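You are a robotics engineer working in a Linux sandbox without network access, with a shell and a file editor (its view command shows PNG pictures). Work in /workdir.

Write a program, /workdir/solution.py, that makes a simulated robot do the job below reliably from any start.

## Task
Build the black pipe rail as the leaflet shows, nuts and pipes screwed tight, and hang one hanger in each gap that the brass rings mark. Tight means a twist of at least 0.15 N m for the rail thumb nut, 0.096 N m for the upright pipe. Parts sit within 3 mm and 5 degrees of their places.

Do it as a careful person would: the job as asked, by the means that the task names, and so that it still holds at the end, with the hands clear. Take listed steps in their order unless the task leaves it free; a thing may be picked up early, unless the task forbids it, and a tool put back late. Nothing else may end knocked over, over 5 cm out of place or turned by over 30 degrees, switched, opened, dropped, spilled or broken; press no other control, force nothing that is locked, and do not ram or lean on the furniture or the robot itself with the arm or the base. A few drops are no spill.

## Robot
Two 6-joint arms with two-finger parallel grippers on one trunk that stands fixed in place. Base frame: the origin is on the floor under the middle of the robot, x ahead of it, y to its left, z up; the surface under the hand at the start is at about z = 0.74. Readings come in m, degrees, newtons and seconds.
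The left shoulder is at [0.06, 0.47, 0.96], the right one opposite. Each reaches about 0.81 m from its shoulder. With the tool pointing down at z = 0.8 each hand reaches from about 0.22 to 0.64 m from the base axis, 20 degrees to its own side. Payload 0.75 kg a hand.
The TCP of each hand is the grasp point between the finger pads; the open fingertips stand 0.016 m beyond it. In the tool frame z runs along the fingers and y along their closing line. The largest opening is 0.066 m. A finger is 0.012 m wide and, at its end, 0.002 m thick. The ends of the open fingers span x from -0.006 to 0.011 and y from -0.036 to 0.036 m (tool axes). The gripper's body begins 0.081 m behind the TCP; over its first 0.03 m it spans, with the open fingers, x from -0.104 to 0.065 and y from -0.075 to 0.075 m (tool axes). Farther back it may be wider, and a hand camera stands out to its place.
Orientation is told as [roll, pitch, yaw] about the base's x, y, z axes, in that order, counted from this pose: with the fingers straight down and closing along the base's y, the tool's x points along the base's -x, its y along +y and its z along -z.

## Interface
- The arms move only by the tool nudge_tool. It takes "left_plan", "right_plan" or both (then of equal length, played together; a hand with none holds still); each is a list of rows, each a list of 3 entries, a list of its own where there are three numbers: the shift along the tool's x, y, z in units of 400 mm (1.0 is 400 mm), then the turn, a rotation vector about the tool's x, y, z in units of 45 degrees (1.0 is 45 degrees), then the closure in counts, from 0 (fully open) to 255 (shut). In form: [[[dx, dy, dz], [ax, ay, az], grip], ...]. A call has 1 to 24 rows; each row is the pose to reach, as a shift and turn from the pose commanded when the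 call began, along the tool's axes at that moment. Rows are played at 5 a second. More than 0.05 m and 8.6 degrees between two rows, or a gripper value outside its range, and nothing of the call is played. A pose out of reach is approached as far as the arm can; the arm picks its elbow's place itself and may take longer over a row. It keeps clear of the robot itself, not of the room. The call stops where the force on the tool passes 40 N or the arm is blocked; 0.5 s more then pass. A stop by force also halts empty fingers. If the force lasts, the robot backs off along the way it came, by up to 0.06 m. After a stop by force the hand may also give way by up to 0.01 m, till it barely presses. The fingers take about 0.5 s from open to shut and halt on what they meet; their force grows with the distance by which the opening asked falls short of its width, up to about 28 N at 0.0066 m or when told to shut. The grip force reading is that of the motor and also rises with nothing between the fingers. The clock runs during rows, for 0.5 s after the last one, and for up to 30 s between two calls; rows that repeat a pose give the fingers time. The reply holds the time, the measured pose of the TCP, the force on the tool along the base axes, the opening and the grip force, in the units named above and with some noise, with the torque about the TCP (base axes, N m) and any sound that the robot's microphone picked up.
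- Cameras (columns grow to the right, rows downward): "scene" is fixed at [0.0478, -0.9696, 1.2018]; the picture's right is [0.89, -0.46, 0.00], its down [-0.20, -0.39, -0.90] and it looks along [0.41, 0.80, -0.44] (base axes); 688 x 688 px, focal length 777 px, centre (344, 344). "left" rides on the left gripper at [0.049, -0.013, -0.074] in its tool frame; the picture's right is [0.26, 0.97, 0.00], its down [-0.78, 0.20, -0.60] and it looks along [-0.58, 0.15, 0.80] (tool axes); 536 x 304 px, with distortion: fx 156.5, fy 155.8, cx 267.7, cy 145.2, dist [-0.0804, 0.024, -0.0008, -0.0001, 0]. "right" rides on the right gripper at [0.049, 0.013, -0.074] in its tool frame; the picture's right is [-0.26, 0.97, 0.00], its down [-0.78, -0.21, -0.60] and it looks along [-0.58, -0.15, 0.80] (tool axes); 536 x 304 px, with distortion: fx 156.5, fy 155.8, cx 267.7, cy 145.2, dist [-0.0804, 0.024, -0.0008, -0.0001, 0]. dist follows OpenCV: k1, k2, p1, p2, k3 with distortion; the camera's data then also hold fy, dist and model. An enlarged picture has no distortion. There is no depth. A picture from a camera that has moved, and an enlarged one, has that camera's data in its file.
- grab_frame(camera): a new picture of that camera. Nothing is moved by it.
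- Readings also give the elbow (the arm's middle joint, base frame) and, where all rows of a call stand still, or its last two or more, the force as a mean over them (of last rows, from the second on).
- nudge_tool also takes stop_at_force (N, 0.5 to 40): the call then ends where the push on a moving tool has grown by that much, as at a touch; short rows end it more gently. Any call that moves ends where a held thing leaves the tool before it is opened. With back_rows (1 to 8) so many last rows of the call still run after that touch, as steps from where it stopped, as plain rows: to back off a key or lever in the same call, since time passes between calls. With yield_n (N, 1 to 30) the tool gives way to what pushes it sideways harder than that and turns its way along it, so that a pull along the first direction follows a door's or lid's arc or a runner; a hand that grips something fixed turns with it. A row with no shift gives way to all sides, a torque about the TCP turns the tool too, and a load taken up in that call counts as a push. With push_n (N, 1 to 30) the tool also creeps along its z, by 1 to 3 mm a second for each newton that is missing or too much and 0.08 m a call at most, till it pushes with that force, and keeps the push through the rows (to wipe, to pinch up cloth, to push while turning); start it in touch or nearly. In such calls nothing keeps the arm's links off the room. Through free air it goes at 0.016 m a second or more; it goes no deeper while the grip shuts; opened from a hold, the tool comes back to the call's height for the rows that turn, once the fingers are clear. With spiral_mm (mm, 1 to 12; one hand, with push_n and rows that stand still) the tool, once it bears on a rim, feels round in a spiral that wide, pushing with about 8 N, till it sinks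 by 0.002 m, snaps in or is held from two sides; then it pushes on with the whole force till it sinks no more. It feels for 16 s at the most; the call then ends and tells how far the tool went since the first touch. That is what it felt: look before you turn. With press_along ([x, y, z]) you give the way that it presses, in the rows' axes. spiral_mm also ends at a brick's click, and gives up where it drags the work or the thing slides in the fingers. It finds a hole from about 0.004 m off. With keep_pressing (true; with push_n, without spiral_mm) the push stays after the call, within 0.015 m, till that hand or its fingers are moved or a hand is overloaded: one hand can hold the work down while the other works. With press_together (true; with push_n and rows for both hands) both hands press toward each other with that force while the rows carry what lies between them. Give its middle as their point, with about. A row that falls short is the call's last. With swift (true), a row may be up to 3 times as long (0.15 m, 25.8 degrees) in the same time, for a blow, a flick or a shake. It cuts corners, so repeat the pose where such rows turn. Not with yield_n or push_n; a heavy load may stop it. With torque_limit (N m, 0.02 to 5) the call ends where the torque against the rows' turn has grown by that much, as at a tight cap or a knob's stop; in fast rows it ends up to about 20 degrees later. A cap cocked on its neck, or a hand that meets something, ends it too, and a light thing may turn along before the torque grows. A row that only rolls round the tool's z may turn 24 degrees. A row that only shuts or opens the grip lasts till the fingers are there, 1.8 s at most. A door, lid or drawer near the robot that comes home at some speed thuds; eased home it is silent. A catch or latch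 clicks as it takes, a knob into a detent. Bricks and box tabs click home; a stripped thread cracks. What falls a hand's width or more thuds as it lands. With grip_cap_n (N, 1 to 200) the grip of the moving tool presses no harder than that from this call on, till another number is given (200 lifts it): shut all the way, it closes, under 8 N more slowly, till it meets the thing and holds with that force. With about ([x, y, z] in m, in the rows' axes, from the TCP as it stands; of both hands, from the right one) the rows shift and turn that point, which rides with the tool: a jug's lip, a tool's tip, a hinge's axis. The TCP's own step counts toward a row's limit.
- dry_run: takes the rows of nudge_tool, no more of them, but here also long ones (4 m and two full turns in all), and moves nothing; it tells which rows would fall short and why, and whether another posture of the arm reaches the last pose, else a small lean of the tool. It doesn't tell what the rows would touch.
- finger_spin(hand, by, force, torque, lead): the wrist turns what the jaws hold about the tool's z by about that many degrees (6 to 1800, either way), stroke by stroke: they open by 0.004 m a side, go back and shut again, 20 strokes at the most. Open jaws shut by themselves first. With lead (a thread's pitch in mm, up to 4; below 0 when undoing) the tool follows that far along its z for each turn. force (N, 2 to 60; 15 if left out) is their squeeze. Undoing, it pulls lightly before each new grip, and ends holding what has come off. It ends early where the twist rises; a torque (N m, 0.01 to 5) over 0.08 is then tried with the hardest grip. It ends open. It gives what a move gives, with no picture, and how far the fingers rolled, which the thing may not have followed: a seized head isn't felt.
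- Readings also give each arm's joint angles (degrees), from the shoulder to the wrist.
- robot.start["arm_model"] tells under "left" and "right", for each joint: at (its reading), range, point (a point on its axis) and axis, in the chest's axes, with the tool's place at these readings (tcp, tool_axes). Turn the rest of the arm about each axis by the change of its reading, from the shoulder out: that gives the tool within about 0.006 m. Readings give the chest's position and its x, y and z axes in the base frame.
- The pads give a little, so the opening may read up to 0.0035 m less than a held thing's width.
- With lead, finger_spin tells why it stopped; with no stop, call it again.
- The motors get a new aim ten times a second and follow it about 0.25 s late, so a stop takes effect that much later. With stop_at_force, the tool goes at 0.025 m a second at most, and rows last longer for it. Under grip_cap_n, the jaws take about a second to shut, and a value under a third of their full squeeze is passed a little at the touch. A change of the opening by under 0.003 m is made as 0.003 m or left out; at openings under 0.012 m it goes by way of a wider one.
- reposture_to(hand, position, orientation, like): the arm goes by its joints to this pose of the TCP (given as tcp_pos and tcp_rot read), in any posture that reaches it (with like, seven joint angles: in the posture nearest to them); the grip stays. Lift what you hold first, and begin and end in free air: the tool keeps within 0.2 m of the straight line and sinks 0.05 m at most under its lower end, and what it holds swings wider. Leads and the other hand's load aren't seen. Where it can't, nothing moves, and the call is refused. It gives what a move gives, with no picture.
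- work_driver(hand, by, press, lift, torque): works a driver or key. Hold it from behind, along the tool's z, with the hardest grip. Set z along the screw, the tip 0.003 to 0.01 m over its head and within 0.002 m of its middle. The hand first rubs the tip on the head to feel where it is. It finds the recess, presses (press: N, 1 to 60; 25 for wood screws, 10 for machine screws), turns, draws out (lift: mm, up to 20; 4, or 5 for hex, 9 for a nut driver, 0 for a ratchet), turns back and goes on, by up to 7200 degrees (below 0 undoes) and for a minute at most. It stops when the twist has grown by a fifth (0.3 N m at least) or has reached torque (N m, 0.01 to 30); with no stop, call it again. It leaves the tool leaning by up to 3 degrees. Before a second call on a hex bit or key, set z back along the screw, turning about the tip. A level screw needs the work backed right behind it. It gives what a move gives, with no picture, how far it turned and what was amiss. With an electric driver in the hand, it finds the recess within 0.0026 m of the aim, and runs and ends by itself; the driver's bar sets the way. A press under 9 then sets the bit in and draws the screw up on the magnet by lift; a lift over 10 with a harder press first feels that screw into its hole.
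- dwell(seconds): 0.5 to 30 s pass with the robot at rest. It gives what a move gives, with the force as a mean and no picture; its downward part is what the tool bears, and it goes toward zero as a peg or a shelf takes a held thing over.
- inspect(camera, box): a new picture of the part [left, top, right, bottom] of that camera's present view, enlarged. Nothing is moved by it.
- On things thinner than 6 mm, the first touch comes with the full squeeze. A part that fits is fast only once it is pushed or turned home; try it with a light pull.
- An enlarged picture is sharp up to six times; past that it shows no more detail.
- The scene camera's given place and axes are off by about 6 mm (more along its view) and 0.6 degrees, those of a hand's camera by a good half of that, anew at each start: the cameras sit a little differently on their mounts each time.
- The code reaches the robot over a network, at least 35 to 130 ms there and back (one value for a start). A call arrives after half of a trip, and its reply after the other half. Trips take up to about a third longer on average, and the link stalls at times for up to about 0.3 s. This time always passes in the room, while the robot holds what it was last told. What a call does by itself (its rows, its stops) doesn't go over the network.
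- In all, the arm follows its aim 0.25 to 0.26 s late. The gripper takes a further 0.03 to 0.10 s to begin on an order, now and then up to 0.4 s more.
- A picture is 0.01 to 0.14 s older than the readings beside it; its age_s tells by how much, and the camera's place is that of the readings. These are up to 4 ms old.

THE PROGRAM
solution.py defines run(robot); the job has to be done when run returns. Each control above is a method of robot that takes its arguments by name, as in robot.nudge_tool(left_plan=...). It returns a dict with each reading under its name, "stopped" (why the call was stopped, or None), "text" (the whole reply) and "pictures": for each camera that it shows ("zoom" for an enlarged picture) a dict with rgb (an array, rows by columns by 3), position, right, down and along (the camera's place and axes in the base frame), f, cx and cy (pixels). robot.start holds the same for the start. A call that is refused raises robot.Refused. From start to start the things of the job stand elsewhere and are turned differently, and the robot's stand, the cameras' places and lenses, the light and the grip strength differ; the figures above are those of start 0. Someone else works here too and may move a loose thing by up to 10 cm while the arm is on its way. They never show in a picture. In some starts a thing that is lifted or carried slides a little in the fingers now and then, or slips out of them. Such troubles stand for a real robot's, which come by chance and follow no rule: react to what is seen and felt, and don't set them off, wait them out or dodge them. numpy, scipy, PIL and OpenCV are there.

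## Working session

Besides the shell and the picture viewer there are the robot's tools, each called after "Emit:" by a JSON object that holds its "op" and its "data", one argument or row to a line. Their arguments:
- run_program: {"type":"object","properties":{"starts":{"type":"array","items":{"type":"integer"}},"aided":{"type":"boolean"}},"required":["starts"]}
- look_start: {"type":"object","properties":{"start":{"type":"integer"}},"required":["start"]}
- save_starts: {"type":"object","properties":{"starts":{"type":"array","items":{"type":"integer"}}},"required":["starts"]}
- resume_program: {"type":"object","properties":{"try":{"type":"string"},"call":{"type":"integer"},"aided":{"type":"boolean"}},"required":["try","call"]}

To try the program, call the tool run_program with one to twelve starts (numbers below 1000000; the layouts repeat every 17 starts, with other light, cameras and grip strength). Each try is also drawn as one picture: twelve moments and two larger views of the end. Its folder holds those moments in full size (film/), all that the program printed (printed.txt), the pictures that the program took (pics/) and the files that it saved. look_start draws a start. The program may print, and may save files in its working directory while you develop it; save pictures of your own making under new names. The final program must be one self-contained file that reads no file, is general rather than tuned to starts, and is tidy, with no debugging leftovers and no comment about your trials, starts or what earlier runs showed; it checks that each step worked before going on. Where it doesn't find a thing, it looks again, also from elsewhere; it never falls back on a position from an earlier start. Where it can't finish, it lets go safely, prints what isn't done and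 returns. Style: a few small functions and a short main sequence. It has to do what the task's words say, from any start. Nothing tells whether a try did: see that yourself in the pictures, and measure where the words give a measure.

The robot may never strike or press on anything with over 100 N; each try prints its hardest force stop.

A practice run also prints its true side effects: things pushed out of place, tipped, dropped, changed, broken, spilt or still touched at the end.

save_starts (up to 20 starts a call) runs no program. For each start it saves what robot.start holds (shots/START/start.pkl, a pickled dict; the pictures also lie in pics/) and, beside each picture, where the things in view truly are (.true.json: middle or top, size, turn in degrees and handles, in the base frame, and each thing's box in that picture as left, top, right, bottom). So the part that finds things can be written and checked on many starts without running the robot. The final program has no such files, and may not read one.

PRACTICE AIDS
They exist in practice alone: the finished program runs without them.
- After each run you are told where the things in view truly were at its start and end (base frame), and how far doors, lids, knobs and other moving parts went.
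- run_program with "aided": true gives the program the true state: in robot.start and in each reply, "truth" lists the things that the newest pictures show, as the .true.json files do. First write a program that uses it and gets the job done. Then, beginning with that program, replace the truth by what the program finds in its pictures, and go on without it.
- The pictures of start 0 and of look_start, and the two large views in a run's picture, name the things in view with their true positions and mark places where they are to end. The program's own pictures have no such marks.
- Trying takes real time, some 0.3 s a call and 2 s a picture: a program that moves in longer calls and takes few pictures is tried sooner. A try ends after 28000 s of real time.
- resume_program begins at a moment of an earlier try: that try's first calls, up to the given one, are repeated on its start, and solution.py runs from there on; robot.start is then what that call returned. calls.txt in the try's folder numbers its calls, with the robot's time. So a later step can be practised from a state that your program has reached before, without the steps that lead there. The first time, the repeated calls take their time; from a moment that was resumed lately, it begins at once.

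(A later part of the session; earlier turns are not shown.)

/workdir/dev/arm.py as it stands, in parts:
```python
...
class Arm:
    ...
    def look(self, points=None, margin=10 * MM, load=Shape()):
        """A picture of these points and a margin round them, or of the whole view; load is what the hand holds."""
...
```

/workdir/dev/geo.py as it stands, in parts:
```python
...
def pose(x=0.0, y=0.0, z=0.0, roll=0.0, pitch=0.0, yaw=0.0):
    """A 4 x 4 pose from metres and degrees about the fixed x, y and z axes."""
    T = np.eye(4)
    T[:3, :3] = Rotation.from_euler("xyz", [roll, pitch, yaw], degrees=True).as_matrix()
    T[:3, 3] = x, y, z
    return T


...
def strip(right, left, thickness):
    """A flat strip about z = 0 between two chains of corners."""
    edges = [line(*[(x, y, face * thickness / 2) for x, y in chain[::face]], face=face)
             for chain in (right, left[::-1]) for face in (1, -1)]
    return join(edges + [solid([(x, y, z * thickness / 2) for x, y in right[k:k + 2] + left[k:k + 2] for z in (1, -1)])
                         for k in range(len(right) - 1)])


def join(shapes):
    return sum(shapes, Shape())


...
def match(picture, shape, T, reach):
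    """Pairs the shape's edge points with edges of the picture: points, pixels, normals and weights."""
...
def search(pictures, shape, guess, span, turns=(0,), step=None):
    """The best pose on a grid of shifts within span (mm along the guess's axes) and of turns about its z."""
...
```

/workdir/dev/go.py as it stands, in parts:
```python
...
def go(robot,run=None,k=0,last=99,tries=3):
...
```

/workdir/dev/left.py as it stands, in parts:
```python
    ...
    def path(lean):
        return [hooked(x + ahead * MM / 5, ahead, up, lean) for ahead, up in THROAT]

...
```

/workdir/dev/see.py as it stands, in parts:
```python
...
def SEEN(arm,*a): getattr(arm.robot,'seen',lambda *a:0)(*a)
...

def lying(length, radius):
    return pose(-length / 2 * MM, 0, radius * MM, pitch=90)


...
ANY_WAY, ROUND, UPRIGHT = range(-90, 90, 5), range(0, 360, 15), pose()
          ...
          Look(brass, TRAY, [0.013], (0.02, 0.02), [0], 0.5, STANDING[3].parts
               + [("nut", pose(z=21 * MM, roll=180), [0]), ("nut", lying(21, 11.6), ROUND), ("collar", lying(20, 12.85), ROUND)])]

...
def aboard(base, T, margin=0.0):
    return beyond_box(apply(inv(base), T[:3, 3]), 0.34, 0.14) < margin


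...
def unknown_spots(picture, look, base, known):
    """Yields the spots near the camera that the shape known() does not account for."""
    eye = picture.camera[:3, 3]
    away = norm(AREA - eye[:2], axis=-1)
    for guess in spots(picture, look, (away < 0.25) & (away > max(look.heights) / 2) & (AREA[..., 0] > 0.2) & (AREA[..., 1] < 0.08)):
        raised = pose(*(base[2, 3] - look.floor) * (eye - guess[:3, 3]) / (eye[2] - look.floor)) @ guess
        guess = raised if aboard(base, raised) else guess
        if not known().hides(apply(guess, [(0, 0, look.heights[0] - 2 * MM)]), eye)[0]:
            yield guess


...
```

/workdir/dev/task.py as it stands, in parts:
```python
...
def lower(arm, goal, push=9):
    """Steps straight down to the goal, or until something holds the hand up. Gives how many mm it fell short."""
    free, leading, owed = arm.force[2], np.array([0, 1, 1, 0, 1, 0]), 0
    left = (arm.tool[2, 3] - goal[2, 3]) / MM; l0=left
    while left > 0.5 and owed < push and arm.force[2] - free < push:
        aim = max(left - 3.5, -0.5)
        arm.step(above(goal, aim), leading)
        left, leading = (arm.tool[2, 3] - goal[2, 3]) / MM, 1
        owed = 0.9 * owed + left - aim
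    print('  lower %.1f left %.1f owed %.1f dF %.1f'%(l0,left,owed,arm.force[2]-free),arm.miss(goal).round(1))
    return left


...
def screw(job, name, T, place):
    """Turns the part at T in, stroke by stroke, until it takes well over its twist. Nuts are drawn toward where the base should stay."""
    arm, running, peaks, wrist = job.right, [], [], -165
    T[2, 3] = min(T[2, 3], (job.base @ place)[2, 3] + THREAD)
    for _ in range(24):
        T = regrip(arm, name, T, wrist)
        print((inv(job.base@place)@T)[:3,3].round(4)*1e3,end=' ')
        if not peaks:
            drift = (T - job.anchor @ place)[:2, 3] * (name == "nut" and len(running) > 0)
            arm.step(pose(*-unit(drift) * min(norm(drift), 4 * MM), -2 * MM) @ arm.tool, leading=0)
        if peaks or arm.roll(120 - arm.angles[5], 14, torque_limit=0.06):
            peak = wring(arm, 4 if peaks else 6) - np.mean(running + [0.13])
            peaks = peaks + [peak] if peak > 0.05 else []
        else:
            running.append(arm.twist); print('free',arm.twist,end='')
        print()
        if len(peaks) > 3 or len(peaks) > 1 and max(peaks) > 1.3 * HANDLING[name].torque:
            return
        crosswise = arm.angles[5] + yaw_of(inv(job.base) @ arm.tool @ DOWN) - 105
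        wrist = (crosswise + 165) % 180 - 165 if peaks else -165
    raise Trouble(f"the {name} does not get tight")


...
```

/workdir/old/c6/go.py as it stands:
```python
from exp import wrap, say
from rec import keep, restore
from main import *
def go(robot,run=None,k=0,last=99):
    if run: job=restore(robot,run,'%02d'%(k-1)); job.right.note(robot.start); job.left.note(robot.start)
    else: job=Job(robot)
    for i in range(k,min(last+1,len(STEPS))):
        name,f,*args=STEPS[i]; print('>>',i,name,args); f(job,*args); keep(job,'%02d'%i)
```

```bash
cd /workdir; cat dev/drag.py dev/left.py
```

```text
from see import *

# ---------------------------------------------------------------- planning how to slide the base; a place is its x, y and yaw

STUDS = np.array([(x, y) for x in (-POST, POST) for y in (-STUD, STUD)])
BRACE_ENDS = np.array([(-0.06, 0), (0.06, 0)])


def turned(vectors, yaw):
    c, s = np.cos(yaw * DEG), np.sin(yaw * DEG)
    return np.stack([vectors[..., 0] * c - vectors[..., 1] * s, vectors[..., 0] * s + vectors[..., 1] * c], -1)


def overreach(places, arm, points, reach, yaws, edge):
    """By how many metres the base at these places would be out of the arm's reach, turned away, or over the table's edge."""
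    yaw = (places[:, 2] + 90) % 180 - 90
    over = [norm(places[:, :2] + turned(np.array(point), yaw) - arm.pivots[0, :2], axis=1) - reach for point in points]
    over += [0.003 * (yaws[0] - yaw), 0.003 * (yaw - yaws[1]), max(edge - 0.005, 0.265) - places[:, 0] + POST * np.cos(yaw * DEG)]
    return np.maximum(over, 0).sum(0)


def trailed(places, moves):
    """Where the base comes to lie by the moves, each a point of the base and the shift of that point."""
    lever, shifts = turned(moves[:, :2], places[:, 2]), moves[:, 2:]
    swing = lever[:, 0] * shifts[:, 1] - lever[:, 1] * shifts[:, 0]
    yaw = places[:, 2] + swing / (0.145 ** 2 + (lever ** 2).sum(1)) / DEG
    return np.c_[places[:, :2] + lever + shifts - turned(moves[:, :2], yaw), yaw]


def plan_slide(obstacles, base, handles, shoulder, reach, misplaced):
    """The moves by the handles within reach that leave the base least misplaced and brush few things on the way."""
    brushed = np.array([box_sums(obstacles, 0.34, 0.14, yaw) + 0.1 * box_sums(obstacles, 0.37, 0.17, yaw)
                        for yaw in range(0, 180, 2)], np.float32)

    def toll(places):
        i, j = np.clip((places[:, :2] - AREA[0, 0]) / CELL + 0.5, 0, np.array(obstacles.shape) - 1).astype(int).T
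        return 1 + 3e4 * brushed[np.round(places[:, 2] / 2).astype(int) % 90, i, j]
    moves = np.array([(*handle, *turned(np.array([0.016, 0]), way)) for handle in handles for way in range(0, 360, 30)])
    places, spent, plans = np.array([[*base[:2, 3], yaw_of(base)]]), np.zeros(1), np.zeros((1, 0), int)
    best = (np.inf, [])
    for _ in range(40):
        total = spent + 2e4 * misplaced(places) + 30 * toll(places)
        best = min(best, (total.min(), list(plans[total.argmin()])))
        kept = np.argsort(total)[:2500]
        before, move = np.repeat(kept, len(moves)), np.tile(np.arange(len(moves)), len(kept))
        grip = places[before, :2] + turned(moves[move, :2], places[before, 2]) - shoulder
        places, stretch = trailed(places[before], moves[move]), np.maximum(norm(grip, axis=1), norm(grip + moves[move, 2:], axis=1))
        change = np.minimum(600 * norm(moves[plans[before, -1]] - moves[move], axis=1), 25) if plans.size else 120
        spent = spent[before] + toll(places) + change + 1e4 * (stretch > reach)
        order = np.argsort(spent)
        cells = np.round(np.c_[places / (0.008, 0.008, 4), move // 12][order]) @ (1, 1e3, 1e6, 1e9)
        kept = order[np.unique(cells, return_index=True)[1]]
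        places, spent, plans = places[kept], spent[kept], np.c_[plans[before[kept]], move[kept]]
    return moves[best[1]]


def first_pull(base, plan):
    """The base's poses along as much of the plan as one grip can do, and a little further, since the soft arm trails."""
    moves = plan[np.cumsum(norm(plan - plan[0], axis=1) > 0.0165) == 0][:7]
    places = [np.array([[*base[:2, 3], yaw_of(base)]])]
    for move in np.r_[moves, moves[-1:] * (1, 1, 0.4, 0.4)]:
        places.append(trailed(places[-1], move[None]))
    return [pose(x, y, base[2, 3], yaw=yaw) for x, y, yaw in np.concatenate(places)]


def stud_holds(arm, path, stud):
    """The tool's poses that take a stud along the path: the fingers close along the pull and lean as far as the reach needs."""
    points = np.array([apply(T, (*stud, 0)) for T in path])
    stretch = norm(points[:, :2] - arm.pivots[0, :2], axis=1).max()
    tilt, heading = np.arcsin(np.clip((stretch - 0.53) / 0.21, 0, 0.6)) / DEG, arm.heading(points[0])
    turn = (np.arctan2(*(points[-1] - points[0])[1::-1]) / DEG - heading) % 180 - 90
    hand = hand_pose(0, 0, (13 + tilt / 6) * MM, heading, tilt) @ pose(yaw=-turn) @ pose(-3 * MM, 0, -10 * MM)
    return [pose(*point) @ hand for point in points]


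def brace_holds(arm, path, end):
    """The tool's poses that take the brace along the path, with the hand's long side toward the farther pipe."""
    return [T @ hand_pose(end[0] / 2, 0, 54 * MM, 180 * (end[0] > 0)) for T in path]


def pull(arm, holds, opening):
    """Grips at the first pose and moves through the others, higher outward since the soft arm sinks. Tells whether the grip held."""
    outward = unit(holds[-1][:2, 3] - holds[0][:2, 3]) @ unit(holds[0][:2, 3] - arm.pivots[0, :2])
    arm.grip(opening)
    arm.travel(arm.drawn_in(above(holds[0], 40)), 0.96)
    arm.arrive(holds[0], (1.5, 2, 3))
    if arm.grip(0) > 3:
        g=arm.gap
        arm.follow([arm.reaching(above(hold, 5 * outward), arm.angles) for hold in holds[1:]], may_stop=True)
        print('  pulled',((arm.tool-holds[-1])[:3,3]*1e3).round(),arm.force,'gap',g,arm.gap)
    held = arm.gap > 3 * MM
    arm.grip(opening, leading=0)
    arm.move(arm.drawn_in(above(arm.tool, 40)))
    arm.grip(OPEN)
    return held
from task import *

# ---------------------------------------------------------------- the left hand's work, watched by the right camera

REST = {"left": hand_pose(0.3, 0.3, 1.05), "right": hand_pose(0.3, -0.5, 1.05)}
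LOOKOUTS = [(0.38, 0.22, -90), (0.44, 0.30, -90), (0.34, 0.14, -90), (0.36, 0.24, 0), (0.46, 0.16, 0)]
RAIL_PLACE = pose(z=143 * MM)
GAPS = 0.081, 0.048, 0.016, -0.016, -0.048, -0.081
THROAT = [(-54, 58), (-42, 62), (-36, 63.5), (-30, 65), (-24, 67), (-19, 69.5), (-14, 72.5), (-9.5, 75.3), (-6, 78), (-3.5, 81), (-1.5, 84.5)]
HIGH = 1.0


def backed(tool, mm):
    return tool @ pose(z=-mm * MM)


def calibrate_left(job):
    job.right.travel(REST["right"], 1.05)
    job.across = calibrate(job.left, job.built, job.base, 0.22, 40) @ inv(job.base)


def find_rail(arm):
    for x, y, yaw in LOOKOUTS:
        arm.travel(hand_pose(x, y, 1.02, yaw, -5), 1.02)
        for guess in spots(arm.look(), RAIL_LOOK, (AREA[..., 0] > 0.24) & (AREA[..., 1] > 0)):
            T, share = sight(arm, RAIL, guess, 20, turns=(-2, 0, 2))
            print('rail',(T[:3,3]*1e3).round(1),'%.1f %.2f'%(yaw_of(T),share))
            if share > RAIL_LOOK.least:
                return T
    raise Trouble("the rail is not to be seen")


def find_hanger(arm):
    """The first of the hangers that stand in the row."""
    for x, y, yaw in LOOKOUTS:
        arm.travel(hand_pose(x, y, 1.02, yaw, -5), 1.02)
        middle = pose(0.39, 0.17, TRAY, yaw=90)
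        picture = arm.look(apply(middle, [(0.14 * i, 0.2 * j, 0) for i in (1, -1) for j in (1, -1)]))
        T, share = fit([picture], HANGER, search([picture], HANGER, middle, (110, 220, 0), range(-9, 10, 3), 1.5), 4)
        row = [fit([picture], HANGER, T @ pose(y=0.034 * k), 8, spread=(5, 3, 1, 1, 0.5, 1)) for k in range(5, -1, -1)]
        print('row',(T[:3,3]*1e3).round(1),'%.2f'%share,np.round([s for _,s in row],2)); SEEN(arm,picture,HANGER,T,share)
        if share > 0.52:
            return next((other for other, share in row if share > 0.47), T)
    raise Trouble("no hanger is to be seen")


def take_left(arm, name, T, hand, width):
    """Closes in along the fingers, grips and lifts."""
    arm.move(backed(T @ hand, 32), 10 * MM)
    if not arm.trace([backed(T @ hand, mm) for mm in (25, 18, 12, 6, 0)]):
        raise Trouble("the left hand is held up")
    seize(arm, name, T, hand, width); print('  lifted',arm.gap,arm.force)


def fetch_rail(arm):
    T, hand = find_rail(arm), pose(0.018, 0, 0.028, roll=-55) @ DOWN @ pose(z=-7 * MM)
    arm.grip(27)
    arm.travel(backed(level(T) @ hand, 45), HIGH)
    T0=T
    T, share = sight(arm, RAIL, T, 8, spread=(2, 3, 3, 1, 0.5, 1)); print('  near',R(T0,T),'%.2f'%share)
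    if share < 0.4:
        raise Trouble("the rail is no longer where it was")
    take_left(arm, "rail", T, hand, 16.5)


def fetch_hanger(job):
    arm, T = job.left, find_hanger(job.left) if job.next_hanger is None else job.next_hanger
    job.next_hanger = None
    hands = [hand_pose(-1 * MM, 0, 45 * MM, 180, tilt) @ pose(-3 * MM, 0, -16 * MM) for tilt in (54, 48, 42)]
    hand = next((hand for hand in hands if arm.angles_for(T @ hand @ pose(yaw=-4)) is not None), hands[-1])
    arm.grip(18)
    for aside, span, spread in (pose(0.02, 0.06, 0.03), 8, (5, 2, 2, 1, 0.5, 1)), (pose(), 3, (0.5, 2, 1, 1, 0.3, 1)):
        arm.travel(backed(T @ aside @ hand, 45), 0.85 + 3 * aside[2, 3])
        T0=T
        T, share = sight(arm, HANGER, T, span, spread=spread); print('  side',R(T0,T),'%.2f'%share)
        if share < 0.4:
            raise Trouble("the hanger is no longer where it was")
    take_left(arm, "hanger", T, hand, 4.5)
    job.next_hanger = level(T) @ pose(y=-0.034)


def ends_of(shape, lowest):
    points = shape.points()
    return [points[(end * points[:, 0] > 0.08) & (points[:, 2] > lowest)] for end in (1, -1)]


def watch_from(job, x, azimuth, tilt, details):
    """Aims the right camera at the rail's place, x along it, and learns the base's pose from there."""
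    view = job.base @ hand_pose(0, 0, 0, azimuth, tilt)
    eye = apply(job.base, (x, 0, 0.157)) - 0.26 * view[:3, :3] @ unit(np.array([-0.18, 0, 1]))
    view[:3, 3] += eye - (view @ job.right.mount)[:3, 3]
    job.right.travel(job.right.drawn_in(view), HIGH)
    T, share = sight(job.right, job.built, job.base, 8, details, spread=(3, 3, 2, 0.02, 0.02, 0.5))
    print('  watch',R(job.base,T),'%.2f'%share)
    if share < 0.4:
        raise Trouble("the base is not where it was")
    job.base = level(T)


def watched(job, shape, spread, details=None):
    """Learns how the load truly sits in the left hand. Tells whether it was seen."""
    arm = job.left
    arm.settle()
    if not holding(arm):
        raise Trouble("the part has left the hand")
    hand = inv(job.across) @ arm.tool
    screen = (fingers(arm.gap).at(hand) + job.built.at(job.base)).at(inv(job.right.tool))
    T, share = sight(job.right, shape, hand @ arm.load.held, 8, details, screen, turns=np.arange(-14, 15), spread=spread,
                     pivot=hand @ pose(z=10 * MM, roll=90))
    print('  watched',R(hand@arm.load.held,T),'%.2f'%share,'at',R(job.base,T))
    if share > 0.4:
        arm.load = arm.load._replace(held=inv(hand) @ T)
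    return share > 0.4


def left_goal(job, place):
    return tool_for(job.left, job.across @ job.base @ place)


def off_place(job, place):
    """The pose of the left hand's load as seen from a place."""
    return inv(job.across @ job.base @ place) @ job.left.tool @ job.left.load.held


def rail_at(job):
    """How far the rail is shifted and turned off its place, or None if it is not there."""
    watch_from(job, 0, 80, 25, ends_of(job.built, 0.03))
    T, share = sight(job.right, RAIL, job.base @ RAIL_PLACE, 4, ends_of(RAIL, -1), spread=(1, 1, 2, 8, 1, 0.5))
    print('rail sits',R(job.base@RAIL_PLACE,T),'%.2f'%share)
    return to_vector(inv(job.base @ RAIL_PLACE) @ T) if share > 0.4 else None


def put_rail(job):
    arm, view = job.left, (RAIL, (3, 3, 2, 1, 3, 3), ends_of(RAIL, -1))
    if not holding(arm):
        fetch_rail(arm)
    watch_from(job, 0, 80, 25, ends_of(job.built, 0.1))
    for _ in range(5):
        arm.travel(left_goal(job, above(RAIL_PLACE, 38)), HIGH)
        if not watched(job, *view):
            raise Trouble("the rail is not seen in the hand")
        arm.arrive(left_goal(job, above(RAIL_PLACE, 19)), (0.8, 2.5, 0.4))
        watched(job, *view)
        lower(arm, left_goal(job, above(RAIL_PLACE, 1)), 11)
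        watched(job, *view)
        if apply(off_place(job, RAIL_PLACE), [(POST, 0, 0), (-POST, 0, 0)])[:, 2].max() < 6 * MM:
            arm.load = None
            arm.grip(50, leading=0)
            return arm.move(backed(arm.tool, 55), 10 * MM)
        arm.move(above(arm.tool, 25), 8 * MM)
    raise Trouble("the rail does not go onto the pipes")


def fit_rail(job):
    if not job.retrying or holding(job.left) or rail_at(job) is None:
        put_rail(job)
    straighten_rail(job)
    job.built += RAIL.at(RAIL_PLACE)


def straighten_rail(job):
    """The rail can jam aslant on the pipes; a pinch at an elbow sets it upright."""
    arm = job.right
    for end in (-1, -1, 1, -1):
        off = rail_at(job)
        if off is None:
            raise Trouble("the rail is not on the pipes")
        if abs(off[2]) < 2.5 * MM and abs(off[3]) < 3 * DEG:
            return
        hold = job.base @ pose(end * 0.119) @ RAIL_PLACE @ pinch(21, 0, -3)
        arm.grip(50)
        arm.travel(above(hold, 30), HIGH)
        arm.arrive(hold)
        arm.grip(0)
        let_go(arm, OPEN, 50)
    raise Trouble("the rail does not stand upright")


def hooked(x, ahead, up, lean=0):
    """A hanger's place at x along the rail, with the rail's middle at these mm of its outline."""
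    return RAIL_PLACE @ pose(x, 0, 28 * MM, pitch=lean, yaw=90) @ pose(-ahead * MM, 0, -up * MM)


def threading(job, x):
    """The hanger's places on its way over the rail, leaning as far as the elbow and the wrist need to stay bent."""
    def path(lean):
        return [hooked(x + ahead * MM / 5, ahead, up, lean) for ahead, up in THROAT]

    def ease(lean):
        first, last = (job.left.angles_for(left_goal(job, path(lean)[k])) for k in (0, -1))
        return -np.inf if first is None or last is None else min(last[2] - 42, 2 * (first[4] - 12), 0) - 0.3 * abs(lean)
    lean=max(range(-10, 21, 5), key=ease); print('  lean',lean,round(ease(lean),1))
    return path(max(range(-10, 21, 5), key=ease))


def hook_over(job, x):
    """Threads the held hanger over the rail, or draws it back out. Tells whether it is over."""
    arm, view = job.left, (HANGER, (4, 4, 1, 1, 1, 4))
    arm.travel(left_goal(job, threading(job, x)[0]), 0.96)
    if not watched(job, *view):
        raise Trouble("the hanger is not seen in the hand")
    path = threading(job, x)
    for stretch in path[:5], path[5:]:
        arm.trace([left_goal(job, place) for place in stretch])
        watched(job, *view)
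    ahead, aside, up = apply(inv(off_place(job, RAIL_PLACE)), (x, 0, 28 * MM)) / MM
    if ahead > -6 and up > 77 and abs(aside) < 8:
        return True
    arm.trace([left_goal(job, place) for place in path[-3::-1]])
    return False


def watch_gap(job, x):
    points = job.built.points()
    watch_from(job, x, 40, 50, [points[(points[:, 2] > 0.1) & (points[:, 0] > x - 0.05)]])


def hanger_in(job, x):
    """The pose on the base of the hanger that hangs in the gap at x, or None."""
    job.right.robot.dwell(seconds=2)
    T, share = sight(job.right, HANGER, job.base @ hooked(x, 0, 91), 10, load=job.built.at(inv(job.right.tool) @ job.base))
    print('hung',R(job.base@hooked(x,0,91),T),'%.2f'%share)
    return inv(job.base) @ T if share > 0.4 else None


def hang(job, x):
    arm, T = job.left, None
    if job.retrying and not holding(arm):
        watch_gap(job, x)
        T = hanger_in(job, x)
    if T is None:
        if not holding(arm):
            fetch_hanger(job)
        watch_gap(job, x)
        if not any(hook_over(job, x) for _ in range(4)):
            raise Trouble("the hanger does not go over the rail")
        arm.load = None
        arm.grip(18)
        arm.move(pose(*0.055 * job.base[:3, 1]) @ arm.tool, 10 * MM)
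        T = hanger_in(job, x)
    if T is None:
        raise Trouble("the hanger does not hang")
    job.built += Shape(solids=HANGER.at(T).solids)
```

```bash
cd /workdir; cat dev/main.py dev/go.py dev/rec.py dev/fs.py dev/sum.py; cat runs/051_start164/out.txt; cat runs/051_start164/fits.txt | tail -70
```

```text
from left import *

# ---------------------------------------------------------------- the whole job


def calibrate_right(job):
    job.left.move(REST["left"])
    job.base = calibrate(job.right, BASE, find_base(job.right, BASE, job.base))
    look_round(job)


def withdraw(arm):
    """Frees the hand from the work and takes it to its rest, with its load if it has one."""
    if not holding(arm):
        arm.grip(arm.gap / MM + 10, leading=0)
        arm.move(arm.drawn_in(backed(arm.tool, 45)), 15 * MM)
    arm.travel(REST[arm.side], 1.05)
    if not arm.load:
        arm.grip(OPEN)


def put_back(arm):
    arm.travel(above(arm.load.home, 30), 1.05)
    arm.arrive(above(arm.load.home, 20), (1, 2, 2))
    lower(arm, arm.load.home)
    arm.load = None


def recover(job, afresh):
    """Takes stock after a step has failed; to begin afresh, the hands put their loads back."""
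    for arm in job.left, job.right:
        if holding(arm) and afresh:
            put_back(arm)
        withdraw(arm)
    if not job.right.load:
        job.base, job.next_hanger = find_base(job.right, job.built, job.base), None
        if job.needed and job.clutter is not None:
            look_round(job)


def attempt(job, step, *details):
    """Tries a step several times. Tells whether it worked."""
    for k in range(6):
        job.retrying = k > 0
        try:
            if job.retrying:
                recover(job, k > 1)
            step(job, *details)
            return True
        except (Trouble, job.right.robot.Refused) as trouble:
            print("Trouble:", trouble)
    return False


def clear_hands(job):
    for arm in job.left, job.right:
        if holding(arm):
            put_back(arm)
        withdraw(arm)


ENDS = POST, -POST
STEPS = [("finding the base", calibrate_right),
         ("sliding the base within the right hand's reach", slide_to_right_hand),
         *[("a flange", fit_part, "flange", pose(x, 0, SEAT)) for x in ENDS],
         *[("a thumb nut", fit_part, "nut", pose(x, y, SEAT + 5 * MM)) for x in ENDS for y in (STUD, -STUD)],
         *[("a pipe", fit_part, "pipe", pose(x, 0, SEAT + 6 * MM)) for x in ENDS],
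         *[("a collar", fit_part, "collar", pose(x, 0, SEAT + 17 * MM)) for x in ENDS],
         ("the brace", fit_part, "brace", pose(z=SEAT + 37 * MM)),
         ("sliding the base within the left hand's reach", slide_to_left_hand),
         ("finding the base with the left camera", calibrate_left),
         ("the top rail", fit_rail),
         *[("a hanger", hang, x) for x in GAPS],
         ("the last check of the top rail", straighten_rail)]


def run(robot):
    job, steps = Job(robot), list(STEPS)
    while steps and attempt(job, *steps[0][1:]):
        steps.pop(0)
    try:
        clear_hands(job)
    except (Trouble, robot.Refused) as trouble:
        print("The hands are not clear:", trouble)
    print("Not done: " + ", ".join(step[0] for step in steps) if steps else "Done.")
from exp import wrap, say
from rec import keep, restore
import main
from main import *
def go(robot,run=None,k=0,last=99,tries=3):
    if run: job=restore(robot,run,'%02d'%(k-1)); job.right.note(robot.start); job.left.note(robot.start)
    else: job=Job(robot)
    for i in range(k,min(last+1,len(STEPS))):
        name,f,*args=STEPS[i]; print('>>',i,name)
        for n in range(tries):
            job.retrying=n>0
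            try:
                if n: recover(job,n>1)
                f(job,*args); break
            except (Trouble,robot.Refused) as e:
                import traceback
                print('TROUBLE call',robot.n,repr(e),' < '.join(f.name for f in traceback.extract_tb(e.__traceback__)[:0:-1]))
        else: print('FAILED',i,name); return
        keep(job,'%02d'%i)
    if last>=len(STEPS)-1: clear_hands(job)
    print('DONE')


def inject(counts):
    """dev: lets loads fall in mid-carry"""
    import task
    real=task.carry; counts=Counter(counts); import os; rng=np.random.default_rng(int(os.getcwd().split('start')[-1]))
    def carry(job,goal):
        a=job.right; name=a.load.name
        if counts[name]>0 and a.load.held[2,2]<-.9 and job.anchor is not None and norm((goal-a.tool)[:2,3])>.1:
            counts[name]-=1; move=a.move; share=rng.uniform(.2,.8)
            def broken(g,step=30*MM):
                if norm((g-a.tool)[:2,3])<.08: return move(g,step)
                path=a.path_to(g,step); a.move=move; k=int(len(path)*share); a.follow(path[:k+1]); a.closure=60; a.follow(path[k+1:k+3]); print('INJECTED',name,(a.tool[:3,3]*1e3).round()); raise Trouble('dropped')
            a.move=broken
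        try: return real(job,goal)
        finally: a.__dict__.pop('move',None)
    task.carry=carry
"""dev helper: wraps the robot, keeps a log of calls in log.pkl, fit pictures in fits/, and job states for resuming"""
import time, pickle, os, cv2, numpy as np
from dbg import draw
class Rec:
    def __init__(s,robot):
        s._r=robot; s.log=[]; s.start=robot.start; s.Refused=robot.Refused; s.tag=None; s.n=0; s.t=0; s.note=''
        s._add('start',{},robot.start); os.makedirs('fits',exist_ok=True); s.fits=open('fits.txt','w')
    def _add(s,name,kw,r):
        e={k:v for k,v in r.items() if k not in('pictures','truth')}
        if s.tag is not None or name=='start': e['pictures']={c:dict(p) for c,p in r.get('pictures',{}).items()}
        s.log.append((name,kw,e,s.tag)); s.t=r.get('time',s.t)
        odd=[l for l in r.get('text','').split('\n') if l and not l.startswith(("left","right","chest","time","stops so"))]
        if name not in('inspect','start','dry_run') and odd: print('  !',s.n,' '.join(odd).replace('; the commanded pose is now the measured one','').replace('stopped in row','row').replace(' (right hand): the torque grew by the amount asked',' T')[:200])
    def seen(s,picture,shape,T,share,k=0):
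        im=draw(picture,[(shape,T)],'%d %.2f'%(s.n+k,share),sc=1); cv2.imwrite('fits/%d.jpg'%(s.n+k),im[...,::-1])
        print(s.n+k,len(shape.edges),(T[:3,3]*1e3).round(1),'%.2f'%share,file=s.fits,flush=True)
    def __getattr__(s,name):
        if name.startswith('_'): raise AttributeError(name)
        f=getattr(s._r,name)
        def g(**kw):
            r=f(**kw); s.n+=1; s._add(name,kw,r); return r
        return g
    def save(s): pickle.dump(s.log,open('log.pkl','wb'))
    def __reduce__(s): return (int,(s.n,))
def keep(job,label):
    r=job.right.robot; pickle.dump(job,open(f'state_{label}.pkl','wb')); print(f'== {label}: call {r.n} t={r.t:.0f} cpu={time.process_time():.0f} {time.strftime("%H:%M")}',flush=True)
def restore(robot,run,label):
    job=pickle.load(open(f'/workdir/runs/{run}/state_{label}.pkl','rb')); robot.n=job.right.robot; open('off','w').write(str(robot.n))
    job.right.robot=job.left.robot=robot; return job
def rebuilt(job,brace=True):
    from task import BASE,FLANGE,NUT,PIPE,COLLAR,BRACE,pose,POST,STUD,SEAT,MM
    S=BASE
    for e in(1,-1): S=S+FLANGE.at(pose(e*POST,0,SEAT))+NUT.at(pose(e*POST,STUD,SEAT+5*MM))+NUT.at(pose(e*POST,-STUD,SEAT+5*MM))+PIPE.at(pose(e*POST,0,SEAT+6*MM))+COLLAR.at(pose(e*POST,0,SEAT+17*MM))
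    job.built=S+BRACE.at(pose(z=SEAT+37*MM))
"""sheet of fit pictures: fs.py RUN n n n"""
import sys,glob,cv2,numpy as np,os
from dbg import sheet
ims=[]; run=None; W=int(os.environ.get('W',450))
for a in sys.argv[1:]:
    if '_' in a: run=glob.glob('/workdir/runs/'+a+'*')[0]; F=sorted(glob.glob(run+'/fits/*.jpg'),key=lambda f:int(os.path.basename(f)[:-4])); continue
    f=F[int(a)] if a[0]=='-' else glob.glob(run+'/pics/*%03d*.png'%int(a[1:]))[0] if a[0]=='p' else f'{run}/fits/{a}.jpg'
    im=cv2.imread(f)[...,::-1]; s=W/max(im.shape); ims.append(cv2.resize(im,None,fx=s,fy=s,interpolation=cv2.INTER_AREA))
if os.path.exists('/workdir/tmp/a.png'): os.remove('/workdir/tmp/a.png')
sheet(ims,min(len(ims),int(os.environ.get('C',3))))
"""sum.py RUNPREFIX: one line per start (per step: seconds, e=entries, s=spirals, T=troubles), then the troubles"""
import sys,glob,re
for d in sorted(glob.glob('/workdir/runs/'+sys.argv[1]+'*')):
    L=open(d+'/out.txt').read().split('\n'); o=[]; tr=[]; t0=0; cur=None; drift=''
    for i,l in enumerate(L):
        if l.startswith('>>'): cur=dict(k=l.split()[1],e=0,s=0,T=0,p=0,w=0)
        elif l.startswith('  at '): cur['e']+=1
        elif l.startswith('  spiral'): cur['s']+=1
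        elif l.startswith('  pulled'): cur['p']+=1
        elif l.startswith(('TROUBLE','EXC','FAILED')): cur['T']+=1; tr.append('    %s L%d %s'%(cur['k'],i+1,l.replace('Trouble','').replace('TROUBLE call','@')[:170]))
        elif re.search('thud|crack|out of reach',l): tr.append('    %s L%d %s'%(cur['k'],i+1,l[:150]))
        elif l.startswith('== '):
            t=float(re.search(r't=(\d+)',l)[1]); o.append(cur['k']+':%d'%(t-t0)+''.join(c+str(cur[c]) for c in 'pesT' if cur[c]>(c=='e'))); t0=t
        if 'drift' in l: drift=l.split('drift')[1]
    print(d.split('/')[-1],' '.join(o),'drift',drift,L[-2][:10]); tr and print('\n'.join(tr))
survey b(366,-524) c(389,-168) c(420,-425) p(492,-366) p(487,-455)
survey b(366,-524) b(410,-149) c(389,-168) c(420,-425) p(492,-366) p(487,-455)
survey b(366,-524) b(410,-149) c(389,-168) c(420,-425) p(492,-366) p(487,-455)
== a: call 1751 t=1976 cpu=71 22:02
EXC fetch:275 < run:9 Trouble('no standing nut is to be seen')
1597 136 [ 357.8 -286.9  744. ] 0.29
1601 232 [ 413.6 -256.8  764.1] 0.17
1602 232 [ 419.9 -151.5  761.7] 0.62
1603 232 [ 366.2 -189.8  763.6] 0.14
1604 128 [ 358.5 -284.5  744.1] 0.37
1608 232 [ 406.8 -241.1  762.3] 0.38
1609 232 [ 410.3 -149.2  761. ] 0.96
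1610 128 [ 361.3 -283.3  744.2] 0.32
1611 136 [ 638.2 -124.2  744.3] 0.19
1612 136 [ 421.4 -421.3  744.2] 0.30
1616 200 [ 456.5 -646.9  744. ] 0.12
1617 200 [ 406.2 -645.9  743.1] 0.13
1618 200 [ 268.1 -645.1  744.2] 0.09
1619 136 [ 362.2 -297.3  740.5] 0.62
1623 232 [ 416.  -256.8  762.1] 0.22
1624 200 [ 428.9 -643.7  743.3] 0.09
1625 128 [ 358.5 -285.9  741.6] 0.30
1626 136 [ 386.7 -176.9  762.2] 0.24
1630 200 [ 314.  -646.3  744.2] 0.09
1631 52 [ 324.7 -562.2  744. ] 0.33
1632 52 [ 331.4 -562.5  744.2] 0.35
1636 200 [ 435.7 -646.5  743.8] 0.08
1637 52 [ 306.6 -550.2  743.4] 0.42
1641 200 [ 554.  -648.8  744. ] 0.05
1645 232 [ 373.5 -237.9  761.5] 0.50
1646 128 [ 360.4 -280.4  744.4] 0.24
1652 136 [ 367.2 -284.   754. ] 0.33
1653 136 [ 367.2 -284.   754. ] 0.33
1658 136 [ 656.3 -121.1  756.1] 0.36
1659 136 [ 656.3 -121.1  756.1] 0.36
1664 136 [ 419.5 -421.4  762.9] 0.31
1665 136 [ 419.5 -421.4  762.9] 0.31
1670 128 [ 397.9 -171.5  774.6] 0.21
1671 128 [ 397.9 -171.5  774.6] 0.21
1676 232 [ 400.8 -236.7  760.7] 0.42
1677 232 [ 532.6 -129.1  761.8] 0.18
1678 128 [ 388.1 -166.3  760. ] 0.33
1682 232 [ 370.5 -240.4  763. ] 0.38
1683 232 [ 366.3 -187.4  761.8] 0.11
1684 136 [ 358.1 -287.1  745.4] 0.32
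1688 232 [ 408.9 -239.8  764.4] 0.43
1689 128 [ 362.8 -282.4  744.4] 0.33
1690 136 [ 422.7 -419.1  744.6] 0.27
1694 200 [ 428.9 -634.6  743.6] 0.14
1695 200 [ 505.8 -645.3  743.7] 0.09
1696 200 [ 338.9 -644.2  743.6] 0.13
1697 200 [ 564.  -646.1  743.1] 0.06
1701 232 [ 396.6 -258.9  762.4] 0.12
1702 136 [ 358.7 -289.1  744.9] 0.37
1706 52 [ 298.9 -544.1  744.1] 0.16
1707 52 [ 312.1 -544.6  744. ] 0.16
1711 200 [ 295.7 -651.1  743.6] 0.09
1712 52 [ 404.2 -555.5  744. ] 0.33
1713 128 [ 358.4 -287.6  742. ] 0.35
1717 200 [ 381.4 -648.1  743.3] 0.12
1718 52 [ 359.3 -553.6  744. ] 0.35
1719 52 [ 387.8 -555.   744. ] 0.32
1720 52 [ 346.6 -552.9  744. ] 0.33
1721 52 [ 490.5 -362.6  744.1] 0.65
1725 232 [ 404.8 -238.   763.2] 0.45
1726 52 [ 444.7 -116.1  744.4] 0.12
1727 136 [ 358.3 -282.4  743.2] 0.22
1732 128 [ 388.  -163.8  763.9] 0.28
1733 128 [ 388.  -163.8  763.9] 0.28
1738 136 [ 367.2 -284.4  754.4] 0.34
1739 136 [ 367.2 -284.4  754.4] 0.34
1744 136 [ 419.6 -422.2  763. ] 0.28
1745 136 [ 419.6 -422.2  763. ] 0.28
1750 136 [ 367.  -284.2  754.4] 0.35
1751 136 [ 367.  -284.2  754.4] 0.35
```

```bash
cd /workdir/dev; W=400 C=3 python fs.py 051_start164 1652 1653 1750 1751 1609 1619; cat ../runs/051_start164/off
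```

```text
1468
```

View /workdir/tmp/a.png

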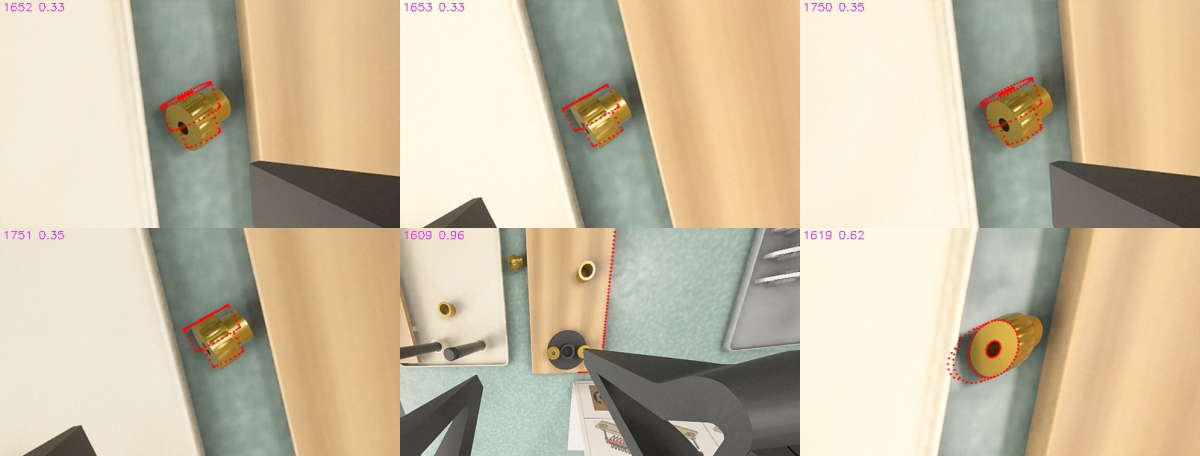

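```bash
cd /workdir && mkdir -p old/c9 && cp dev/{geo,parts,arm,see,drag,task,left,main,go}.py old/c9/ && cd dev && python - <<'E'
import re
def sub(f,a,b,n=1):
    s=open(f).read(); assert s.count(a)>=1,(f,a); open(f,'w').write(s.replace(a,b) if n==0 else s.replace(a,b,n))
sub('see.py','''("nut", lying(21, 11.6), ROUND), ("collar", lying(20, 12.85), ROUND)])]''',
 '''("nut", lying(21, 11.6), ROUND), ("nut", lying(20, 7.4, 70), ROUND),
                  ("collar", lying(20, 12.85), ROUND)])]''')
sub('see.py','''def lying(length, radius):
    return pose(-length / 2 * MM, 0, radius * MM, pitch=90)''','''def lying(length, radius, pitch=90):
    return pose(-length / 2 * MM, 0, radius * MM, pitch=pitch)''')
sub('see.py','''        guess = raised if aboard(base, raised) else guess
''','''        guess = raised if aboard(base, raised) and look.cue is not oak else guess
''')
# split inline debug statements onto their own lines
sub('task.py',"; l0=left\n","\n    l0=left\n")
sub('task.py',"running.append(arm.twist); print('free',arm.twist,end='')","running.append(arm.twist)\n            print('free',arm.twist,end='')")
sub('left.py',"; SEEN(arm,picture,HANGER,T,share)","\n        SEEN(arm,picture,HANGER,T,share)")
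sub('left.py',"; print('  lifted',arm.gap,arm.force)","\n    print('  lifted',arm.gap,arm.force)")
sub('left.py',"; print('  near'","\n    print('  near'")
sub('left.py',"; print('  side'","\n        print('  side'")
for f in 'arm see drag task left'.split():
    L=open(f+'.py').read().split('\n')
    for i,l in enumerate(L):
        if re.search(r'\bprint\(|SEEN\(|^def R\(|^\s*(l0|T0|g)=',l): L[i]=l+'  #D'
    open(f+'.py','w').write('\n'.join(L))
E
cat > /workdir/dev/build.py <<'E'
"""build.py [OUT]: joins the modules into one file without the debug lines"""
import re,sys
HEAD='''"""Builds the pipe rail of the leaflet and hangs six hangers on it.

The parts are found by their colours and measured by fitting their edges to the hand cameras' pictures.
The right hand slides the base within its reach and builds up to the brace; the left hand adds the rail and the hangers.
"""
'''
out=[]
for f in 'geo parts arm see drag task left main'.split():
    L=[l for l in open('/workdir/dev/%s.py'%f).read().split('\n') if not l.endswith('#D') and not re.match(r'from \w+ import \*',l)]
    out.append('\n'.join(L).strip('\n'))
s=HEAD+'\n\n\n'.join(out)+'\n'
s=re.sub(r'\n{4,}','\n\n\n',s)
open(sys.argv[1] if len(sys.argv)>1 else '/workdir/tmp/final.py','w').write(s); print(len(s.split('\n')),'lines')
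E
python build.py && python -m pyflakes ../tmp/final.py 2>&1 | head; grep -n '#D' *.py | wc -l; grep -nE "[a-z]=[a-zA-Z(]" ../tmp/final.py | grep -vE "\(.*=|, [a-z_]+=" | head; python -c "import sys; sys.path.insert(0,'../tmp'); import final"
```

```text
1739 lines
python3.13: No module named pyflakes
43
```

Emit:
{"op": "resume_program", "data": {
  "try": "049_start164",
  "call": 1468
}}

```text
start 164: the program ran to its end; ended at 2089 s after 398 calls; force stops 0; side effects: none; picture: runs/052_start164/film.png
truly, at the start (base frame, m): oak base middle [0.391, -0.106, 0.761], turned -84.0 degrees; pipe flange middle [0.327, -0.355, 0.752], turned -92.0 degrees; brass collar middle [0.267, -0.281, 0.75], turned 89.0 degrees; pipe flange middle [0.323, -0.447, 0.752], turned -92.0 degrees; brass collar middle [0.42, -0.423, 0.754], turned -82.0 degrees; oak brace middle [0.368, -0.521, 0.763], turned -2.0 degrees; top rail middle [0.365, 0.314, 0.765], turned 3.0 degrees; small hanger middle [0.246, 0.19, 0.796], turned 3.0 degrees; small hanger middle [0.279, 0.192, 0.796], turned 3.0 degrees; small hanger middle [0.313, 0.194, 0.796], turned 3.0 degrees; small hanger middle [0.347, 0.195, 0.796], turned 3.0 degrees; small hanger middle [0.381, 0.197, 0.796], turned 3.0 degrees; small hanger middle [0.415, 0.199, 0.796], turned 3.0 degrees; rail thumb nut middle [0.251, -0.333, 0.754], turned -92.0 degrees; rail thumb nut middle [0.249, -0.376, 0.754], turned -92.0 degrees; upright pipe middle [0.49, -0.362, 0.819], turned -92.0 degrees
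truly, at the end (base frame, m): oak base middle [0.387, -0.191, 0.761], turned -1.0 degrees; pipe flange middle [0.511, -0.194, 0.77], turned 179.0 degrees; brass collar middle [0.387, -0.166, 0.772], turned 74.0 degrees; pipe flange middle [0.261, -0.19, 0.77], turned 179.0 degrees; brass collar middle [0.42, -0.423, 0.754], turned -82.0 degrees; oak brace middle [0.368, -0.521, 0.763], turned -2.0 degrees; top rail middle [0.365, 0.314, 0.765], turned 3.0 degrees; small hanger middle [0.246, 0.19, 0.796], turned 3.0 degrees; small hanger middle [0.279, 0.192, 0.796], turned 3.0 degrees; small hanger middle [0.313, 0.194, 0.796], turned 3.0 degrees; small hanger middle [0.347, 0.195, 0.796], turned 3.0 degrees; small hanger middle [0.381, 0.197, 0.796], turned 3.0 degrees; small hanger middle [0.415, 0.199, 0.796], turned 3.0 degrees; rail thumb nut middle [0.384, -0.222, 0.772], turned 45.0 degrees; rail thumb nut middle [0.511, -0.221, 0.777], turned 165.0 degrees; upright pipe middle [0.49, -0.362, 0.819], turned -92.0 degrees
== b: call 1866 t=2086 cpu=105 22:10
```

```bash
cd /workdir; cat runs/052_start164/out.txt; cd dev; tail -n +1 ../runs/052_start164/fits.txt | awk '$NF>0.45' | tail -22
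```

```text
survey b(366,-524) c(388,-168) c(420,-426) n(354,-274 0.4) p(492,-366) p(487,-455)
== a: call 1559 t=1795 cpu=28 22:06
take nut [ 354.4 -273.9  747.2] [ 0.7  0.5 -0.6  0.2 -0.3 -0.1] 0.84 tilt 0
  lower 22.1 left -0.3 owed 0.3 dF -0.6 [0.6 0.3 0.3]
  lower 8.1 left 2.6 owed 4.4 dF 11.5 [1.2 2.6 0.3]
survey b(366,-524) c(389,-168) c(419,-426) n(390,-213 0.4) p(490,-364) p(486,-455)
take nut [ 390.2 -213.5  769.5] [ 0.7  0.2 -0.4 -0.1 -0.2  0. ] 0.70 tilt 35
  lower 22.2 left 0.4 owed -1.1 dF -0.4 [1.9 0.4 0.5]
  lower 7.5 left 3.3 owed 6.0 dF 7.9 [1.9 3.3 0.6]
survey b(366,-523) c(388,-168) c(419,-425) n(387,-223) p(490,-363) p(486,-451)
take nut [ 388.2 -222.2  762.9] [ 0.4  1.5  1.2  0.1  0.2 -0. ] 0.77 tilt 0
  lower 15.5 left -0.4 owed -0.6 dF 0.7 [0.7 0.4 0.1]
  lower 7.0 left 3.1 owed 3.1 dF 11.8 [1.1 3.1 0.1]
survey b(366,-524) c(389,-168) c(419,-426) n(386,-225) p(490,-364) p(487,-455)
== b: call 1866 t=2086 cpu=105 22:10
1705 232 [ 368.5 -237.5  758.6] 0.62
1707 128 [ 389.  -168.1  763.3] 0.83
1708 136 [ 387.8 -223.6  761.6] 0.91
1713 232 [ 366.6 -523.9  759.5] 0.92
1716 128 [ 419.9 -425.8  744.9] 0.90
1717 136 [ 387.2 -167.6  762.4] 0.61
1722 232 [ 622.4 -117.7  758.4] 0.55
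1723 232 [ 411.1 -147.7  758.2] 0.47
1732 52 [ 490.9 -363.4  747.7] 0.70
1738 52 [ 481.6 -453.8  740.6] 0.60
1761 52 [ 486.2 -451.8  749. ] 0.77
1776 136 [ 388.2 -222.2  762.9] 0.77
1789 136 [ 388.6 -221.9  802.9] 0.80
1804 232 [ 368.6 -237.6  758.6] 0.61
1807 128 [ 389.  -168.2  763.4] 0.84
1808 136 [ 386.3 -225.7  761.6] 0.90
1813 232 [ 366.4 -524.2  759.1] 0.89
1815 128 [ 419.8 -426.1  744.6] 0.90
1820 232 [ 622.3 -117.9  758.4] 0.57
1821 232 [ 410.7 -147.9  758.3] 0.47
1831 52 [ 490.7 -364.1  747.9] 0.72
1837 52 [ 487.2 -456.   744.2] 0.61
```

```bash
cd /workdir; cat > solution.py <<'E'
import sys; sys.path.insert(0,'/workdir/dev')
from go import *
@wrap
def run(robot): go(robot,tries=4)
E
df -h /workdir | tail -1; du -sh runs
```

```text
/dev/vda        252G  7.1G   75G   9% /
4.8G	runs
```

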